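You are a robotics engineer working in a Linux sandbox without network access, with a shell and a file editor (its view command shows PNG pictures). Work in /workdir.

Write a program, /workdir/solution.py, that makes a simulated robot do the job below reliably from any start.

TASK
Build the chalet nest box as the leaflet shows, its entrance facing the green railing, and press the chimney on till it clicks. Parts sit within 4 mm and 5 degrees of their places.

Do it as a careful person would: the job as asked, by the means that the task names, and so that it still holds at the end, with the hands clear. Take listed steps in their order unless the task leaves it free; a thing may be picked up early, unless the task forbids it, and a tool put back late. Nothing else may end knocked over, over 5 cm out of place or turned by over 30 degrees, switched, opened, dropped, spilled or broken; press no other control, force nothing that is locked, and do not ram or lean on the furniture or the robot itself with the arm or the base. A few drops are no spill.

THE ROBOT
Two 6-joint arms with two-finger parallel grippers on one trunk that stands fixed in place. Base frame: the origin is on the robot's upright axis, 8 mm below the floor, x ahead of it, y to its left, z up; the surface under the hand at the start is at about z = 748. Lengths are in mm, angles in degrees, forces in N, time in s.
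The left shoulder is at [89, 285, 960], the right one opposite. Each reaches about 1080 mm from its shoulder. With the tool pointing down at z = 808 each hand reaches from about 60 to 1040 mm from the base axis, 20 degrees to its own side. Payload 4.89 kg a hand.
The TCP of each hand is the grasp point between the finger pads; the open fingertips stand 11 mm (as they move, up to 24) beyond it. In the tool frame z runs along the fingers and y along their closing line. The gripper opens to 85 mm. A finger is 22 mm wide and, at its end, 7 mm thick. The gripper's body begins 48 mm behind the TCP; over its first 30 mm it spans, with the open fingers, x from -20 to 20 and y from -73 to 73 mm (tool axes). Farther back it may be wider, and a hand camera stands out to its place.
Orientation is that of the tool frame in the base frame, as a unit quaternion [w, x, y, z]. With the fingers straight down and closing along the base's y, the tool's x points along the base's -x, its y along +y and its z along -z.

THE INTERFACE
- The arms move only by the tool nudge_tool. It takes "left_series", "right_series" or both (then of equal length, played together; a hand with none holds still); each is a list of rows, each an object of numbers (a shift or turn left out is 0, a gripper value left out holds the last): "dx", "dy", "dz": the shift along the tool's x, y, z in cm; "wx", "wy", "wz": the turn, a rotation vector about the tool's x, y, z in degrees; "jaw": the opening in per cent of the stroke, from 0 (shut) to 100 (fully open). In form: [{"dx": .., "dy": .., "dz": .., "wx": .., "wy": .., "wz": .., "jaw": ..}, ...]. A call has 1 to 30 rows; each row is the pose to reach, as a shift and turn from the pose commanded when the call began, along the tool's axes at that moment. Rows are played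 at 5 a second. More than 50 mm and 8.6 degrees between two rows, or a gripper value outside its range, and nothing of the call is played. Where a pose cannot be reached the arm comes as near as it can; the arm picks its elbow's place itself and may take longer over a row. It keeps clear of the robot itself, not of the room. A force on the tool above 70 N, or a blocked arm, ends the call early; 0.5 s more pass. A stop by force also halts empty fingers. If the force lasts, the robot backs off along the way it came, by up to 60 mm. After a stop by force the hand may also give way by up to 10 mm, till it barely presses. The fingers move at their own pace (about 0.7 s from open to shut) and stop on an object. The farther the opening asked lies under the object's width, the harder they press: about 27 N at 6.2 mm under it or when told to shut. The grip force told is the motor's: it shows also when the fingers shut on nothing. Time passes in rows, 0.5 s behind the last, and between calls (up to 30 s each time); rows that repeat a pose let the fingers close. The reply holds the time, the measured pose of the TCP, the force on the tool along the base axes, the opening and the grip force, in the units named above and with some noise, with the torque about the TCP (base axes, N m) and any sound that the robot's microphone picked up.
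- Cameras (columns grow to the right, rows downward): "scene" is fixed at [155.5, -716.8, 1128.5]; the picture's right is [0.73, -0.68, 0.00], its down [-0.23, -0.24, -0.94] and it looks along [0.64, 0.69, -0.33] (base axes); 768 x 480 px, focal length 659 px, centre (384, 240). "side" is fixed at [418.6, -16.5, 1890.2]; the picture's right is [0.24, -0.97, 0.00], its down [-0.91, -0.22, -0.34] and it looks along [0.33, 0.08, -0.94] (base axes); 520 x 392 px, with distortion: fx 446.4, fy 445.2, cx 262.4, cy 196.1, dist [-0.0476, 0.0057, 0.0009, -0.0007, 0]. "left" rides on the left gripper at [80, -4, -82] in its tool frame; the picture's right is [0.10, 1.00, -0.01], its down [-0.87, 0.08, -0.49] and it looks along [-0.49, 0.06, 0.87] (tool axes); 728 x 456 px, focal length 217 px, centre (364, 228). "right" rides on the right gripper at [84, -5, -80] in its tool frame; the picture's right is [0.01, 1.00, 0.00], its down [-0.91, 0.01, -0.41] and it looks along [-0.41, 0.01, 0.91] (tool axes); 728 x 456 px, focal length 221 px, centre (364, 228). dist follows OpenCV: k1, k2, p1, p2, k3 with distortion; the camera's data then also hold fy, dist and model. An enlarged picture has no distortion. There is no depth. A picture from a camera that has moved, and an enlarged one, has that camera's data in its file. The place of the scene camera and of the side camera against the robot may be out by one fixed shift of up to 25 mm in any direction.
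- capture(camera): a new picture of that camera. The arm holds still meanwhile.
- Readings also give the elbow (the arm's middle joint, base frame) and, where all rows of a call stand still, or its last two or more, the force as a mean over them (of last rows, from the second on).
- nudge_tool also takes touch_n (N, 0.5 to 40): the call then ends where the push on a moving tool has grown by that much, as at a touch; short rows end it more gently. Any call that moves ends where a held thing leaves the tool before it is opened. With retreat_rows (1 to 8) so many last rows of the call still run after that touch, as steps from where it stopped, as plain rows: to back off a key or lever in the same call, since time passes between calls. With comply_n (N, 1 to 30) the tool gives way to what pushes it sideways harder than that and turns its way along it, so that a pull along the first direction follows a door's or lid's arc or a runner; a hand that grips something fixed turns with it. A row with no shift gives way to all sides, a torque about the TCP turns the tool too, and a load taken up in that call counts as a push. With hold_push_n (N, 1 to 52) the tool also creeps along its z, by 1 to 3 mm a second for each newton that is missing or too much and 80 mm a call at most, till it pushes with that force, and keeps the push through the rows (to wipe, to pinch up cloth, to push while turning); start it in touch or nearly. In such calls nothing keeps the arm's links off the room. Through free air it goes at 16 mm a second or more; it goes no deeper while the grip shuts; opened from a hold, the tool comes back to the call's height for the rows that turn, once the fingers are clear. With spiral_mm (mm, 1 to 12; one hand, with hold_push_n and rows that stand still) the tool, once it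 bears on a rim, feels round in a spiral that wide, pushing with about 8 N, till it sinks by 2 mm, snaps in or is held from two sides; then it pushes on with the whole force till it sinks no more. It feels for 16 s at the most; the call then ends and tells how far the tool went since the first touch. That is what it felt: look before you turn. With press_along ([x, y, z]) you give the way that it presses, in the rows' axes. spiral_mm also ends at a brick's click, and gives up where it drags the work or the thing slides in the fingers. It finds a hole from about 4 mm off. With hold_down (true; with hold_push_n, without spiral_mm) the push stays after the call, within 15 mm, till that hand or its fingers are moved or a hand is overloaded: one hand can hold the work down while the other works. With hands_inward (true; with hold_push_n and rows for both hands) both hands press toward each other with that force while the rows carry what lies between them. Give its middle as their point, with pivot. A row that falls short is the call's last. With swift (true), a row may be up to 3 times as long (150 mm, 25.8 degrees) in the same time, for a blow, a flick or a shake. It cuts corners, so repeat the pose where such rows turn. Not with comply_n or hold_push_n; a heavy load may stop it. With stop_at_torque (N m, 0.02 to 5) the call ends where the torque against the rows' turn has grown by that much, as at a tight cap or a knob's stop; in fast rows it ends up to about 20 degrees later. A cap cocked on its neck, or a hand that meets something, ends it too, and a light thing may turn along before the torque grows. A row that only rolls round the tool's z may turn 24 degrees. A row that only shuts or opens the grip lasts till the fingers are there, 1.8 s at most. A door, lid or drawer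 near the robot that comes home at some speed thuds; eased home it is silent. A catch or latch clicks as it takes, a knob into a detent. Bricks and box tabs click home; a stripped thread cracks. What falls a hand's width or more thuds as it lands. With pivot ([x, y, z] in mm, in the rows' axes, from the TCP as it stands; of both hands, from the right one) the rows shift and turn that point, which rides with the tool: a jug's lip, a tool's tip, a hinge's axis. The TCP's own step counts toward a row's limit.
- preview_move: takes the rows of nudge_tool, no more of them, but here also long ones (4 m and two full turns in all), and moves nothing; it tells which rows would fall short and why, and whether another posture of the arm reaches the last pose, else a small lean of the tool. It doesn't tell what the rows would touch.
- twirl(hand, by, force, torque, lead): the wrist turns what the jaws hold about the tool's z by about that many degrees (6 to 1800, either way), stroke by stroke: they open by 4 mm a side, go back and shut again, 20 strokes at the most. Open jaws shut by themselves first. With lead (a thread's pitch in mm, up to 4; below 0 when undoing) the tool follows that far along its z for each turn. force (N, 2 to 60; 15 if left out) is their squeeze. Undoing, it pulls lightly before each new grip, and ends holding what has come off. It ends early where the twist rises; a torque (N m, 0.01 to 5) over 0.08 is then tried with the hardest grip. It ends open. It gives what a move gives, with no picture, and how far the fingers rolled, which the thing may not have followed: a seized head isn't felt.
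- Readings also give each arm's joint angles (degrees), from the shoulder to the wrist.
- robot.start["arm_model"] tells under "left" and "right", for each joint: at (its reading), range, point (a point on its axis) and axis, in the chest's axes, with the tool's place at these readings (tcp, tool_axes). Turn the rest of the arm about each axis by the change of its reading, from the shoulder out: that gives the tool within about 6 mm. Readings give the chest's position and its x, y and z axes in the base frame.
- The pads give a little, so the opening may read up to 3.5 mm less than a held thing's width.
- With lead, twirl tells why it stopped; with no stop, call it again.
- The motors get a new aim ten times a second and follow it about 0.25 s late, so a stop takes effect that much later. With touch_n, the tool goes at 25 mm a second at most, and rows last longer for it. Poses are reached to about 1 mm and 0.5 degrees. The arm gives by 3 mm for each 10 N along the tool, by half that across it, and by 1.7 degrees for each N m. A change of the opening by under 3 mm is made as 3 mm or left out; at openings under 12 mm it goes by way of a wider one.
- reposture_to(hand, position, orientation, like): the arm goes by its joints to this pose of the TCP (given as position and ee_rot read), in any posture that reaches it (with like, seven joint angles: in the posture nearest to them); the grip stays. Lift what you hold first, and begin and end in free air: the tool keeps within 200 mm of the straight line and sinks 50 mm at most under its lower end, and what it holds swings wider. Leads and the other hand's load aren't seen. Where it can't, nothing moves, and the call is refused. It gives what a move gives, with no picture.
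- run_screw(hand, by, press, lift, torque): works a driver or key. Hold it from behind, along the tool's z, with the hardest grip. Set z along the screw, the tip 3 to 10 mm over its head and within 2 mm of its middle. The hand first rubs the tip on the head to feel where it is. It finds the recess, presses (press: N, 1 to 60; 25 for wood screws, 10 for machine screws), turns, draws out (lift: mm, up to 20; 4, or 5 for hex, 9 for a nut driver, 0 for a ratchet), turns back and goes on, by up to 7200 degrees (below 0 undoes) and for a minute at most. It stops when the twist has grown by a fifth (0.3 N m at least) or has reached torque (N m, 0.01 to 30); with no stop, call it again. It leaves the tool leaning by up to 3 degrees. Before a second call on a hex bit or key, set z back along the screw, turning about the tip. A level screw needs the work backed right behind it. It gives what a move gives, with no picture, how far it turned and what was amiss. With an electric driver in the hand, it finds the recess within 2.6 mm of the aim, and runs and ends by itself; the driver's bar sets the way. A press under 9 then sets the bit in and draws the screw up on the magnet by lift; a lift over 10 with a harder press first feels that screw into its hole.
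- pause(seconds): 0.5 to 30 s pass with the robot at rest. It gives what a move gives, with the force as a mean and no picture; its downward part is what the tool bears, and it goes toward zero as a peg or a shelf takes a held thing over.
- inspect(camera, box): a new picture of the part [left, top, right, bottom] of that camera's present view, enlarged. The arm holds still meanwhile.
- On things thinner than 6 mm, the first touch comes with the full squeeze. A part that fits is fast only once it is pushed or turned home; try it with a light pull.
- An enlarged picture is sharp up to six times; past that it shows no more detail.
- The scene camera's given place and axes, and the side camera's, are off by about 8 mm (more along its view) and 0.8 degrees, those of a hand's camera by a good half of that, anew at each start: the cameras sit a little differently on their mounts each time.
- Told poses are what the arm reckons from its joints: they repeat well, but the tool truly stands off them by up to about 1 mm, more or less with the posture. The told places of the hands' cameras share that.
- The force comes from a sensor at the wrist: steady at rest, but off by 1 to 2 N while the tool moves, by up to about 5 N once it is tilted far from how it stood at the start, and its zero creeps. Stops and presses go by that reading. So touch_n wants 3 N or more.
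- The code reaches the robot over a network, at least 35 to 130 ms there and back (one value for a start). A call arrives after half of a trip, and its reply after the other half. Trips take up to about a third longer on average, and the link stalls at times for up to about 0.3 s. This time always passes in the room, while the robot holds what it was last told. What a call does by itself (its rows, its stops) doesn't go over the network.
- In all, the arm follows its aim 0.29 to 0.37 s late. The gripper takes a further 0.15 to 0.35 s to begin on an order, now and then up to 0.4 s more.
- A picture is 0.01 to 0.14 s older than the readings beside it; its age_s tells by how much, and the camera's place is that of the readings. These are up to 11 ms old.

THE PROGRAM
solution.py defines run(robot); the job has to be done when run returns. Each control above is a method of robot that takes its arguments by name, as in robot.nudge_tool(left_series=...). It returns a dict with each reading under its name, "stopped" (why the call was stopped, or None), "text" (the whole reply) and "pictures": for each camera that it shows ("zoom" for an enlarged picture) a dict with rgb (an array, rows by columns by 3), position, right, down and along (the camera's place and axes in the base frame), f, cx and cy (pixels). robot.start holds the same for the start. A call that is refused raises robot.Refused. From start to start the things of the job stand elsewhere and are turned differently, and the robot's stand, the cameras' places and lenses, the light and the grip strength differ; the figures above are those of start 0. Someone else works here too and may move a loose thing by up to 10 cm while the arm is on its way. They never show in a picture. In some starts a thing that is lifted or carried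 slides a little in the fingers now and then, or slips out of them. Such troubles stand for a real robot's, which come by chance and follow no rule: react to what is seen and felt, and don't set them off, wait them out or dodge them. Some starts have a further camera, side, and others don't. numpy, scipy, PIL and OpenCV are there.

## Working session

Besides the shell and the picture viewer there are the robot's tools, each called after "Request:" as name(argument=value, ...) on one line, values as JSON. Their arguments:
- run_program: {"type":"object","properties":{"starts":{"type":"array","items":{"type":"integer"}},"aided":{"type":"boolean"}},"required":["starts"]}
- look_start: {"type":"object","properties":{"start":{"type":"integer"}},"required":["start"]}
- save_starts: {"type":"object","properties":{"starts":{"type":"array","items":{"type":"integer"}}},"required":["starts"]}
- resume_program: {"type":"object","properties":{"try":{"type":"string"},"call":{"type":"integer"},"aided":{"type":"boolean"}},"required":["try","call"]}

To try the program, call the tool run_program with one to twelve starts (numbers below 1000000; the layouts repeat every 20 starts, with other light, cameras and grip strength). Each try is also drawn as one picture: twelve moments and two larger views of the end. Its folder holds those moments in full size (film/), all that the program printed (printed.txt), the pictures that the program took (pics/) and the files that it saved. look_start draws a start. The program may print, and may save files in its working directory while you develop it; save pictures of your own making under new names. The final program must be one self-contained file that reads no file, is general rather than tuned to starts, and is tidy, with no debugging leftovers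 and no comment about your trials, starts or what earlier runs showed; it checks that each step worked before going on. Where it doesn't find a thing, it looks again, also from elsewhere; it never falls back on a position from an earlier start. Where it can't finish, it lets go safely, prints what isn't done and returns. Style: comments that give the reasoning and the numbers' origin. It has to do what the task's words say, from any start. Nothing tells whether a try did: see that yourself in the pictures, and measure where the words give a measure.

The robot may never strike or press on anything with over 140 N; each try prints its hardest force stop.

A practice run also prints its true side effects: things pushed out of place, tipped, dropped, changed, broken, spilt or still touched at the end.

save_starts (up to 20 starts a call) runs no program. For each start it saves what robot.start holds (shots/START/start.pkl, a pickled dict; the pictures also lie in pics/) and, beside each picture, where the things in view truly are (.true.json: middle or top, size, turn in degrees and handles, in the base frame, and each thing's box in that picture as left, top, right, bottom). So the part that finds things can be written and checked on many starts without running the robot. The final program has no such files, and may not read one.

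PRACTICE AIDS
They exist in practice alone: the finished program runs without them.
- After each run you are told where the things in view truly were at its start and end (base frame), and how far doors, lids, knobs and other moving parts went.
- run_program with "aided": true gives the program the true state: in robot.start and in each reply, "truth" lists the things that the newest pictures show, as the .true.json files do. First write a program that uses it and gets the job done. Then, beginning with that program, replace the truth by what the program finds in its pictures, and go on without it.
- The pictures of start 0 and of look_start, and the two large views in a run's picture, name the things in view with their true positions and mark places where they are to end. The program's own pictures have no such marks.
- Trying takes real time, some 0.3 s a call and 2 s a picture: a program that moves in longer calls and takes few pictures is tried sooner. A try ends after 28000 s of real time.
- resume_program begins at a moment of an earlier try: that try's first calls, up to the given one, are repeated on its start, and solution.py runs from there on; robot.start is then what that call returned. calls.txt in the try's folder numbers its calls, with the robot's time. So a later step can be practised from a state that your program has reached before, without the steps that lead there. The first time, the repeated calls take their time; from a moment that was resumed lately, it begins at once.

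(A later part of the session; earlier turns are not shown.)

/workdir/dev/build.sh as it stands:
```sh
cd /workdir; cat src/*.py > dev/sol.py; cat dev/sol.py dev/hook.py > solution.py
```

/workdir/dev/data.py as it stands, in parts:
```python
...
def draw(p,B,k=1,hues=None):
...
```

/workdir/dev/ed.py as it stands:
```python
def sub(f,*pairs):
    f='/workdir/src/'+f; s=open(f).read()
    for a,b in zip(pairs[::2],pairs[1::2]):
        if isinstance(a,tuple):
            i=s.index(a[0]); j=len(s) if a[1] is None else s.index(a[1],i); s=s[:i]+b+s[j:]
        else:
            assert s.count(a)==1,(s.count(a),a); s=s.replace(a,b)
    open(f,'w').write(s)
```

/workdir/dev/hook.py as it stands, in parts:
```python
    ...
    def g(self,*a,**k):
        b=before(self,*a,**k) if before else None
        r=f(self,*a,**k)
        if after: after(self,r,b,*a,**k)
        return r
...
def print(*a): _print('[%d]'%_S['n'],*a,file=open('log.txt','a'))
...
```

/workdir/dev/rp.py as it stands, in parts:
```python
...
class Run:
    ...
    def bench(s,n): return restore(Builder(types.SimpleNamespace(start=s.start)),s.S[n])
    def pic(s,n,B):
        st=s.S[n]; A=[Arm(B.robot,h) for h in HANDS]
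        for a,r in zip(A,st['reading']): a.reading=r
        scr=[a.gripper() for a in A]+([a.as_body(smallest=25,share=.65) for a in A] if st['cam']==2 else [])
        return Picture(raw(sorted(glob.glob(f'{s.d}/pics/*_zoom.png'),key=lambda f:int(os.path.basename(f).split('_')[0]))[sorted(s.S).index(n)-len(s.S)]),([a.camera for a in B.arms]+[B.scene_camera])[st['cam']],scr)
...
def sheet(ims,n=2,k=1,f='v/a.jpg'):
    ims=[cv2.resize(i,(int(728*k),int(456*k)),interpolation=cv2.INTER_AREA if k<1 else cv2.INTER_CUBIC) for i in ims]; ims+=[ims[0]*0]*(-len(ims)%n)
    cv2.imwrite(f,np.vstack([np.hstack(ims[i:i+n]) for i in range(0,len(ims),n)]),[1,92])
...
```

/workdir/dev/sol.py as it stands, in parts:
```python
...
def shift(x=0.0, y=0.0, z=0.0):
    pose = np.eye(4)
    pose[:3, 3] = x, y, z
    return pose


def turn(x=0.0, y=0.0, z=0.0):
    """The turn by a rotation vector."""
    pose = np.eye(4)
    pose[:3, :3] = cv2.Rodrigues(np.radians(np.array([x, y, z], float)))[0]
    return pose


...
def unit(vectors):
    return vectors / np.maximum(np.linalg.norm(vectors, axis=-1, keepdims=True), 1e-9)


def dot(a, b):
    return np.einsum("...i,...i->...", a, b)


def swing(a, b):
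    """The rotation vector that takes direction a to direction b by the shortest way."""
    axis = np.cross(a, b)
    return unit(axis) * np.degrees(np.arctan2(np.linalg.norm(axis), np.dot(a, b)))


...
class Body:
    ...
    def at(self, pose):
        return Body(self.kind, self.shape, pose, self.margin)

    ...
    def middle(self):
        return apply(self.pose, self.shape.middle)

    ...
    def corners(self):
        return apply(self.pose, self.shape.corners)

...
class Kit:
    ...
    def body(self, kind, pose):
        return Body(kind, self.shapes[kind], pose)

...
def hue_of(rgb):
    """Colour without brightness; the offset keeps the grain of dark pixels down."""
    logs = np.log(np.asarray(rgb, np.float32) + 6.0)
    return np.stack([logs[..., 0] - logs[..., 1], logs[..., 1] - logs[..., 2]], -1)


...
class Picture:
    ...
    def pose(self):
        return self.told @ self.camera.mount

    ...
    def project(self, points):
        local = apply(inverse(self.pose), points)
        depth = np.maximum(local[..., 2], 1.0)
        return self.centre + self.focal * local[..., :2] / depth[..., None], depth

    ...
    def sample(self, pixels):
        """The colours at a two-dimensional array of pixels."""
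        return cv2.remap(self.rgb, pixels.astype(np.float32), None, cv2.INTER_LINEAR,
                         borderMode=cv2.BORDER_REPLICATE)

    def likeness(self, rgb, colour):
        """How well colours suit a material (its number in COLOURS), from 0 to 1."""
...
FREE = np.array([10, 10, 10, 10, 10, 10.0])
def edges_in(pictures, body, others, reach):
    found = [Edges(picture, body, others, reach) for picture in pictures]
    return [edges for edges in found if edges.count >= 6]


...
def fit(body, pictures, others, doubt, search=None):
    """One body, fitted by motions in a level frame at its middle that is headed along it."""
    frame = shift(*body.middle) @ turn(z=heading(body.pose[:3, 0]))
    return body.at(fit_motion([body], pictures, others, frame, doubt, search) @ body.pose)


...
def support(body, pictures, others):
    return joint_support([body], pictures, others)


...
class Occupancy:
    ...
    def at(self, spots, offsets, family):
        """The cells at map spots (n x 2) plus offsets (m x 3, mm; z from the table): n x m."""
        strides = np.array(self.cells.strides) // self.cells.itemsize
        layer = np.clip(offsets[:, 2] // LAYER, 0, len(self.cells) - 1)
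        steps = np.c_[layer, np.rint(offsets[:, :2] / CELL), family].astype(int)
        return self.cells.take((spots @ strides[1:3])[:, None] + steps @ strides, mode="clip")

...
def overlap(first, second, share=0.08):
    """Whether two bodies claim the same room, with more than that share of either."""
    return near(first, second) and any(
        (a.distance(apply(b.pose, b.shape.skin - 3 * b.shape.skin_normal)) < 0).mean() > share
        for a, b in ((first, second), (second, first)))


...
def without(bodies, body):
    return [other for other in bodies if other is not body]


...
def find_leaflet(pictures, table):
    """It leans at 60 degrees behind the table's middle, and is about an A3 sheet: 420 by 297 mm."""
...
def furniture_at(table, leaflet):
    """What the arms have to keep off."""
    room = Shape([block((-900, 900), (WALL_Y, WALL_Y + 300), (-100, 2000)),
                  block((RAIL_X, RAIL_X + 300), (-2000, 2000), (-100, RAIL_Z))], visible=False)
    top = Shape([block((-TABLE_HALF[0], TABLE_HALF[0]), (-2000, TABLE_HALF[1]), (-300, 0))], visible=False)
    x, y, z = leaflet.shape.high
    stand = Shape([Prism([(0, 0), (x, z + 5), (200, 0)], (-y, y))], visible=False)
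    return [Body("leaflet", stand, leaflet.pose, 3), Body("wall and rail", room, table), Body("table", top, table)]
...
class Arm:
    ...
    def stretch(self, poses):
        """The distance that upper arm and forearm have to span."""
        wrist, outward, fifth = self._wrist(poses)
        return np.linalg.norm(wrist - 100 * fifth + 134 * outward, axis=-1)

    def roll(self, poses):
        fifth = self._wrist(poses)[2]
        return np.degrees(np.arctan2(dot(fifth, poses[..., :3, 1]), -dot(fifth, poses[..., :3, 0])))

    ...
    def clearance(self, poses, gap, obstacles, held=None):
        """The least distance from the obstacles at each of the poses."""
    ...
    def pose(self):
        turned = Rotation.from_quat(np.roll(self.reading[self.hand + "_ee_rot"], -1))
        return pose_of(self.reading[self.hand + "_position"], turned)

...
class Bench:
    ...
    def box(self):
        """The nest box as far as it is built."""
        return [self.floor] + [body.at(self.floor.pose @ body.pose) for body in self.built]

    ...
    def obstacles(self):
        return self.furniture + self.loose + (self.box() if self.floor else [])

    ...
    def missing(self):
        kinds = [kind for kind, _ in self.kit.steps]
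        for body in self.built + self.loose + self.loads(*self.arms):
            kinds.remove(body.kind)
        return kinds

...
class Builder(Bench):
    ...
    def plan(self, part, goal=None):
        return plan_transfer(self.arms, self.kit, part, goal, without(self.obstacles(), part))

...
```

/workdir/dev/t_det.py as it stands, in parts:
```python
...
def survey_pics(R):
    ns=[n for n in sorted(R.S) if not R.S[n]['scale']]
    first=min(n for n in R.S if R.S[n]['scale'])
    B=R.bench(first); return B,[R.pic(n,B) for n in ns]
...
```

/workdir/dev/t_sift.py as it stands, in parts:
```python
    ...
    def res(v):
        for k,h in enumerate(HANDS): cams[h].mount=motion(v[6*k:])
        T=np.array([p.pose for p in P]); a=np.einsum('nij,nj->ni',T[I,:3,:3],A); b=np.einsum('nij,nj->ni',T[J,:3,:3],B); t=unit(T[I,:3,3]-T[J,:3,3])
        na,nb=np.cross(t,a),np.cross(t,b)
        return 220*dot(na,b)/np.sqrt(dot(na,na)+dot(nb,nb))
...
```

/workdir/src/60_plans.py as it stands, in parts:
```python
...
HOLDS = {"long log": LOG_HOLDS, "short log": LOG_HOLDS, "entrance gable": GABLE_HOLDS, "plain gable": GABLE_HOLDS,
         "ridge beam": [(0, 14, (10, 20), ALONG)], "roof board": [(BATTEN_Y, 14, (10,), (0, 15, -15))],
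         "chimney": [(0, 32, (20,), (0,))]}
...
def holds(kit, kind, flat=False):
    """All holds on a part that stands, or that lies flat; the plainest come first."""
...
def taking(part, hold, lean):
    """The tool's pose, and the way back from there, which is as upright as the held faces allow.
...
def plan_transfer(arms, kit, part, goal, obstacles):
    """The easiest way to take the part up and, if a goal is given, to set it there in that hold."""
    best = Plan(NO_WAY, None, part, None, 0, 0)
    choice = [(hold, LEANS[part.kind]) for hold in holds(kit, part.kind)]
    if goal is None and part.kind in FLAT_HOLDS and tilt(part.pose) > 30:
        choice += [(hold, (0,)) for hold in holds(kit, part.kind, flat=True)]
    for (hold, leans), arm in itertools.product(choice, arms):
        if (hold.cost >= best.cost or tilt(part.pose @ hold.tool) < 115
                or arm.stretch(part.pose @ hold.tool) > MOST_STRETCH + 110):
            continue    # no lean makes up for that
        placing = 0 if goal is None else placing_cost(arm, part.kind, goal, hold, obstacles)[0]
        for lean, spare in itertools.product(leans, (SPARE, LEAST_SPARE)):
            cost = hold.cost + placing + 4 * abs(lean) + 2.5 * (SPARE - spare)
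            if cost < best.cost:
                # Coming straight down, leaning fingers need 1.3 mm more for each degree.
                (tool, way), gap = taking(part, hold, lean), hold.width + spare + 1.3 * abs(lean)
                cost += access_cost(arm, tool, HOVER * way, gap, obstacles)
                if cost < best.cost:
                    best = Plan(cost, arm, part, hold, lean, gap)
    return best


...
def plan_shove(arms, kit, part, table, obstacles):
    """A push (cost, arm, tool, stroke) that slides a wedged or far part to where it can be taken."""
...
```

Request:
resume_program(try="018_start10", call=38, aided=true)

```text
start 10: the program ran to its end; ended at 167 s after 59 calls; force stops 0; side effects: none; picture: runs/019_start10/film.png
truly, at the start (base frame, mm): nest box floor middle [747.0, 70.0, 766.0], turned -1.0 degrees; long log middle [775.0, 404.0, 760.0], turned -16.0 degrees; long log middle [869.0, -255.0, 760.0], turned -97.0 degrees; short log middle [693.0, -82.0, 760.0], turned -5.0 degrees; short log middle [580.0, -132.0, 760.0], turned 179.0 degrees; long log middle [783.0, 296.0, 760.0], turned 8.0 degrees; long log middle [776.0, 259.0, 760.0], turned 4.0 degrees; short log middle [623.0, -297.0, 760.0], turned 145.0 degrees; short log middle [758.0, 367.0, 760.0], turned 162.0 degrees; long log middle [750.0, 510.0, 760.0], turned -1.0 degrees; long log middle [750.0, 467.0, 760.0], turned 0.0 degrees; entrance gable middle [807.0, -203.0, 770.0], turned -79.0 degrees; plain gable middle [661.0, -208.0, 770.0], turned 8.0 degrees; ridge beam middle [995.0, 331.0, 763.0], turned 110.0 degrees; roof board middle [722.0, 624.0, 752.0], turned 68.0 degrees; roof board middle [780.0, -452.0, 752.0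], turned -145.0 degrees
truly, at the end (base frame, mm): nest box floor middle [747.0, 70.0, 766.0], turned -1.0 degrees; long log middle [775.0, 404.0, 760.0], turned -16.0 degrees; long log middle [869.0, -255.0, 760.0], turned -97.0 degrees; short log middle [693.0, -82.0, 760.0], turned -5.0 degrees; short log middle [580.0, -132.0, 760.0], turned 179.0 degrees; long log middle [783.0, 296.0, 760.0], turned 8.0 degrees; long log middle [776.0, 259.0, 760.0], turned 4.0 degrees; short log middle [623.0, -297.0, 760.0], turned 145.0 degrees; short log middle [758.0, 367.0, 760.0], turned 162.0 degrees; long log middle [750.0, 510.0, 760.0], turned -1.0 degrees; long log middle [750.0, 467.0, 760.0], turned 0.0 degrees; entrance gable middle [807.0, -203.0, 770.0], turned -79.0 degrees; plain gable middle [661.0, -208.0, 770.0], turned 8.0 degrees; ridge beam middle [995.0, 331.0, 763.0], turned 110.0 degrees; roof board middle [504.0, 5.0, 752.0], turned 0.0 degrees; roof board middle [780.0, -452.0, 752.0], turned -145.0 degrees
```

```bash
cd /workdir && cat runs/019_*/log.txt | sed 's/  */ /g' | cut -c1-170
```

```text
[38] PICK roof board [722.7 625. 751.4] left cost 56 pitch 12 lean -8 gap 36 [-2.9 -5.7 35.3]
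[40] sight True 0.82
[42] sight True 0.82
[45] picked d [ 0.1 1. 1. -0. 0. 0. ] gap 13.5 sup 0.82
[47] roof board lean -8 from 0 [ 0.2 1. -2.3 3.4 0.2 0.4] sup 0.89 gap 13.5
[47] roof board lean -8 from 8 [ 0.2 1. -2.3 3.5 0.1 0.4] sup 0.89 gap 13.5
[50] roof board lean -8 from 0 [ 0. 0.9 -2.5 3.4 0.1 0.4] sup 0.89 gap 13.5
[50] roof board lean -8 from 8 [ 0. 0.9 -2.5 3.4 0.1 0.4] sup 0.89 gap 13.5
[51] SET_ASIDE
[54] meas floor [ 0. 0. -0. -0.] held [-0.5 0.4 -3.9 0. 2. -0. ] sup 0.35 box None
[57] PICK chimney [881.4 -21.6 758.5] right cost 119 pitch -12 lean 23 gap 73 [ 0. 2.8 44.2]
[60] sight True 0.57
[62] sight True 0.56
[65] picked d [ 0.7 -0.4 0.2 -0. -0. -0.1] gap 30.4 sup 0.56
[67] chimney lean 23 from 0 [ 1.2 -0. 1.2 -0.8 -0.3 0.4] sup 0.75 gap 30.4
[67] chimney lean 23 from -23 [ 0.4 -0. 1.2 -0.9 0.9 -2. ] sup 0.74 gap 30.4
[70] chimney lean 23 from 0 [ 1. -0.1 0.9 -0.8 -0.3 0.3] sup 0.76 gap 30.4
[70] chimney lean 23 from -23 [ 0.2 -0.1 0.9 -0.9 1. -2.2] sup 0.73 gap 30.4
[71] SET_ASIDE
[74] meas floor [ 0. 0. -0. -0.] held [ 0.7 1.9 2.5 0.7 -0. -0. ] sup 0.63 box None
[77] PICK chimney [520.7 164.6 761.4] left cost 40 pitch -0 lean -8 gap 53 [-0. 0. 42.4]
[80] sight True 0.61
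[82] sight True 0.60
[85] picked d [-3. -1.8 -0.4 0. -0. 0.3] gap 30.7 sup 0.60
[87] chimney lean -8 from 0 [-0.1 0.6 -1. 1.1 -0.3 -0.3] sup 0.55 gap 30.7
[87] chimney lean -8 from 8 [-0.2 1.1 -0.9 2.6 -0.3 1.3] sup 0.55 gap 30.7
[90] chimney lean -8 from 0 [ 0.2 0.3 -1.5 0.3 -0.5 -0.7] sup 0.53 gap 30.7
[90] chimney lean -8 from 8 [ 0.1 0.8 -1.5 1.3 -0.3 0.8] sup 0.52 gap 30.7
[91] SET_ASIDE
[94] meas floor [ 0. 0. -0. -0.] held [-0.1 0.3 -0.3 -0. -0.8 -0. ] sup 0.49 box None
```

```bash
cd /workdir && cat > /tmp/e.py <<'EOF'
import sys; sys.path.insert(0,'dev')
from ed import sub
sub('60_plans.py',('LEANS = ','\nHold = '),'''# Angles by which the fingers may be off the held faces, and the mm per degree that they then open wider.
LEANS = {**dict.fromkeys(HOLDS, ((0, 8, -8, 16, -16, 23, -23), 1.3)), "roof board": ((0, 4, -4, 8, -8, 12, -12), 0.5),
         "chimney": ((0, 8, -8, 16, -16, 24, -24, 32, -32), 0.4)}
''',
'hold, (0,)) for hold in holds(kit, part.kind, flat=True)','hold, ((0,), 0)) for hold in holds(kit, part.kind, flat=True)',
'for (hold, leans), arm in','for (hold, (leans, wider)), arm in',
'                # Coming straight down, leaning fingers need 1.3 mm more for each degree.\n','',
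'1.3 * abs(lean)','wider * abs(lean)')
EOF
python /tmp/e.py; sh dev/build.sh; cat > /tmp/t.py <<'EOF'
import sys; sys.path.insert(0,'dev')
from t_det import *
for a in ('018_3','018_8'):
    R=Run(a); B,P=survey_pics(R); B.furniture=furniture_at(B.table,find_leaflet(P[:12],B.table))
    B.loose=[p for p in B.loose if p.kind=='chimney']; c=B.loose[0]; B.built=[B.kit.body(*s) for s in B.kit.steps[:-1]]
    r=plan_shove(B.arms,B.kit,c,B.table,without(B.obstacles(),c)); print(a,'  shove',r[0],r[3]); p0=c.pose
    for y in range(0,90,15):
        c.pose=p0@turn(z=y); p=B.plan(c); print('  yaw',y,'%.0f'%p.cost,p.lean,p.hold and round(p.hold.cost),end=';')
    print(); c.pose=p0; obs=without(B.obstacles(),c); o=[]
    for h in holds(B.kit,'chimney'):
      for l in range(-44,45,8):
        for arm in B.arms:
            t,w=taking(c,h,l); Q=np.array([t,shift(*30*w)@t,shift(*75*w)@t])
            if arm.stretch(Q).max()<816: o.append((min((round(arm.clearance(Q,50,[b]).min()),b.kind) for b in obs),arm.hand,round(np.degrees(np.arcsin(h.tool[2,0]))),l,round(arm.stretch(Q).max()),round(arm.roll(t))))
    print(*sorted(o)[::-1][:6],sep='\n')
EOF
python /tmp/t.py
```

```text
018_3   shove 639.8915054075251 [ 4.3 51.8  0. ]
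  yaw 0 167 16 79;  yaw 15 104 0 79;  yaw 30 101 0 79;  yaw 45 105 0 79;  yaw 60 141 -8 79;  yaw 75 204 -24 79;
((22, 'table'), 'right', 45, 44, 798, 157)
((22, 'table'), 'right', 45, -36, 808, 147)
((22, 'table'), 'right', 45, -44, 800, 155)
((22, 'leaflet'), 'right', 45, 36, 794, 165)
((21, 'table'), 'right', 55, 44, 789, 161)
((21, 'table'), 'right', 55, 36, 784, 167)
018_8   shove 1000.0 None
  yaw 0 170 16 79;  yaw 15 107 0 79;  yaw 30 99 0 79;  yaw 45 97 0 79;  yaw 60 103 0 79;  yaw 75 139 -8 79;
((17, 'table'), 'right', 55, 44, 780, 170)
((17, 'table'), 'right', 55, 36, 781, 176)
((17, 'table'), 'right', 55, 28, 785, -178)
((17, 'table'), 'right', 55, 20, 793, -172)
((17, 'table'), 'right', 55, -12, 815, 139)
((17, 'table'), 'right', 55, -20, 803, 148)
```

```bash
cd /workdir && cat > src/45_fallen.py <<'EOF'
# ======================================================================================
# Finding a part that has fallen, and may lie on or lean against anything, by its long edges
# ======================================================================================


class Lines:
    """The straight edges in a picture that border on a part's colour and belong to nothing known."""

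    WAYS = 12    # directions are told apart to 15 degrees

    def __init__(self, picture, known):
        self.picture = picture
        brightness = 95 * (np.log(picture.rgb.mean(2) + 20) - 3)
        colour = 200 * np.linalg.norm(hue_of(picture.rgb) - picture.camera.grey, axis=2)
        finder = cv2.createLineSegmentDetector(quant=1.0)
        ends = np.vstack([finder.detect(np.clip(image, 0, 255).astype(np.uint8))[0].reshape(-1, 2, 2)
                          for image in (brightness, colour)])
        ends = ends[np.linalg.norm(ends[:, 1] - ends[:, 0], axis=1) > 7]
        pixels, way = np.linspace(ends[:, 0], ends[:, 1], 7, axis=1), unit(ends[:, 1:] - ends[:, :1])
        beside = np.array([picture.sample(pixels + side * way[..., ::-1] * [1, -1]) for side in (-2.5, 2.5)])
        coloured = picture.likeness(beside[..., None, :], np.arange(4)).mean(2).max((0, 2)) > 0.5
        dashes = [np.zeros((0, 2, 2))]
        for body in known:
            for found in edges_in([picture], body, without(known, body), 1):
                along = found.across[:, ::-1] * [1, -1] * 6 * found.per_mm[:, None]
                dashes.append(np.stack([found.pixels - along, found.pixels + along], 1))
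        self._chart(np.vstack(dashes))
        self.ends = ends[coloured & ((self._distance(pixels, way) < 1.5).mean(1) < 0.6)]
        self._chart(self.ends)

    def _way(self, vectors):
        return np.arctan2(vectors[..., 1], vectors[..., 0]) / np.pi * self.WAYS

    def _chart(self, lines):
        """For each direction and pixel, the distance to the nearest of the lines that run about so."""
        charts = np.ones((self.WAYS, *self.picture.size[::-1]), np.uint8)
        for (start, end), way in zip(np.rint(lines).astype(int).tolist(), self._way(lines[:, 1] - lines[:, 0])):
            for one in (np.floor(way), np.ceil(way)):
                cv2.line(charts[int(one) % self.WAYS], start, end, 0)
        self.charts = np.array([cv2.distanceTransform(chart, cv2.DIST_L2, 3) for chart in charts])
        self.charts[:, [0, -1]] = self.charts[:, :, [0, -1]] = np.inf

    def _distance(self, pixels, vectors):
        column, row = np.moveaxis(np.clip(pixels + 0.5, 0, self.picture.size - 1).astype(int), -1, 0)
        return self.charts[np.rint(self._way(vectors)).astype(int) % self.WAYS, row, column]

    def nearness(self, points, tangents, tolerance):
        """1 where an edge through the point would lie on one of the lines, 0 from so many pixels off."""
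        pixels = self.picture.project(points)[0]
        return np.maximum(1 - self._distance(pixels, self.picture.project(points + tangents)[0] - pixels) / tolerance, 0)


def lines_in_space(sights, level, count=24):
    """The ends of the longest edges that three or more of the pictures agree on."""
    eyes = np.vstack([np.tile(sight.picture.eye, (len(sight.ends), 1)) for sight in sights])
    rays = np.vstack([sight.picture.rays(sight.ends.reshape(-1, 2)) @ sight.picture.pose[:3, :3].T
                      for sight in sights]).reshape(-1, 2, 3)
    normals, found, lines = np.cross(rays[:, 0], rays[:, 1]), [], []
    for eye, pair in zip(eyes, rays):
        # An edge and its eye span a plane; the rays to its ends in another picture cut that plane.
        ends = eye + (dot(normals, eyes - eye)[:, None] / (normals @ pair.T + 1e-9))[..., None] * pair
        lengths = np.linalg.norm(ends[:, 1] - ends[:, 0], axis=1)
        likely = (np.abs(ends[..., 2] - level - 130) < 134).all(1) & (lengths > 30) & (lengths < 230)
        if likely.any():
            ends, lengths = ends[likely], lengths[likely]
            points, way = np.linspace(ends[:, 0], ends[:, 1], 8, axis=1), unit(ends[:, 1:] - ends[:, :1])
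            votes = sum(sight.nearness(points, way, 3).mean(1) for sight in sights)
            found.append(((votes.max() - 1.8) * np.sqrt(lengths[votes.argmax()]), ends[votes.argmax()]))
    for score, ends in sorted(found, key=lambda one: -one[0]):
        if score > 0 and len(lines) < count and not any(
                np.linalg.norm(np.cross(ends - start, unit(end - start)), axis=1).max() < 4 for start, end in lines):
            lines.append(ends)
    return lines


def poses_along(shape, start, end):
    """The poses of a shape with one of its longest edges on that line."""
    way, length = unit(end - start), np.linalg.norm(end - start)
    frame = shift(*(start + end) / 2) @ turn(*swing([1, 0, 0], way))
    lengthwise = (np.abs(shape.tangent[:, 0]) > 0.99)
    rails, counts = np.unique(shape.edge[lengthwise, 1:].round(), axis=0, return_counts=True)
    rolls = np.array([turn(x=roll) @ turn(z=yaw) @ shift(0, -y, -z) for roll in range(0, 360, 10)
                      for y, z in rails[counts > 0.6 * counts.max()] for yaw in (0, 180)])
    slack = int(max(shape.high[0] - length / 2 + 5, 0) // 10)
    return np.vstack([frame @ shift(10 * step) @ rolls for step in range(-slack, slack + 1)])


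def guesses_by_lines(sights, lines, known, level, body, count=10):
    """The body at the free poses at which most of its edges lie on unexplained lines."""
    shape = body.shape
    some = np.random.default_rng(0).permutation(len(shape.edge))
    poses = np.vstack([np.zeros((0, 4, 4))] + [poses_along(shape, *line) for line in lines])
    poses = poses[(poses[:, 2, :3] @ shape.corners.T).min(1) + poses[:, 2, 3] > level - 5]
    for index, kept in ((some[:40], 3000), (some[:200], 1000)):    # a few points first, for speed
        rotations, score = poses[:, :3, :3].transpose(0, 2, 1), 0
        points, tangents = shape.edge[index] @ rotations + poses[:, None, :3, 3], shape.tangent[index] @ rotations
        for sight in sights:
            look = np.einsum("nij,nj->ni", rotations, sight.picture.eye - poses[:, :3, 3])[:, None] - shape.edge[index]
            facing = np.maximum(dot(look, shape.first[index]), dot(look, shape.second[index])) > 0
            score = score + (sight.nearness(points, tangents, 4) * facing).sum(1) / (facing.sum(1) + 1)
        poses = poses[np.argsort(-score)[:kept]]
    guesses = []
    while len(poses) and len(guesses) < count:
        guess, poses = body.at(poses[0]), poses[1:]
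        if not any(overlap(guess, other) for other in known):
            guesses.append(guess)
            apart = np.linalg.norm(poses[:, :3, :3] @ shape.middle + poses[:, :3, 3] - guess.middle, axis=1)
            poses = poses[(apart > 16) | (np.abs(poses[:, :3, 2] @ guess.pose[:3, 2]) < 0.9)]
    return guesses


EOF
sh dev/build.sh; cat > dev/t_lines.py <<'EOF'
from rp import *
import time
R=Run(sys.argv[1]); n=int(sys.argv[2]); ns=[k for k in sorted(R.S) if k>=n][:4]; B=R.bench(ns[0]); P=[R.pic(k,B) for k in ns]; known=B.loose+B.box(); lv=B.table[2,3]
t=time.time(); S=[Lines(p,known) for p in P]; print([len(s.ends) for s in S],time.time()-t)
L=lines_in_space(S,lv); print(len(L),time.time()-t); ims=[]; best=[]
for kind in set(B.missing()):
    G=guesses_by_lines(S,L,known,lv,B.kit.body(kind,np.eye(4))); print(kind,time.time()-t)
    G=[fit(g,P,known,FREE) for g in G]; sc=[support(g,P,known) for g in G]; print([(round(float(s),2),*g.middle.round().tolist()) for s,g in zip(sc,G)],time.time()-t); best.append(G[np.argmax(sc)])
for p,s in zip(P,S):
    k=2; im=draw(p,best,k)
    for a,b in s.ends: cv2.line(im,tuple((a*k).astype(int).tolist()),tuple((b*k).astype(int).tolist()),(0,0,255))
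    u,v=(p.project(best[0].middle)[0]*k).astype(int); ims.append(im[max(v-228,0):v+228,max(u-364,0):u+364])
sheet(ims,2,.8)
EOF
python dev/t_lines.py 018_14 67
```

```text
[522, 572, 593, 555] 0.507077693939209
24 2.06237530708313
long log 3.4280829429626465
[(0.68, 786.0, -126.0, 797.0), (0.51, 785.0, -126.0, 801.0), (0.5, 786.0, -126.0, 802.0), (0.35, 795.0, -98.0, 799.0), (0.21, 793.0, -119.0, 789.0), (0.28, 776.0, -153.0, 796.0), (0.37, 779.0, -123.0, 787.0), (0.45, 790.0, -127.0, 788.0), (0.4, 798.0, -129.0, 784.0), (0.16, 779.0, -124.0, 787.0)] 3.6488959789276123
```

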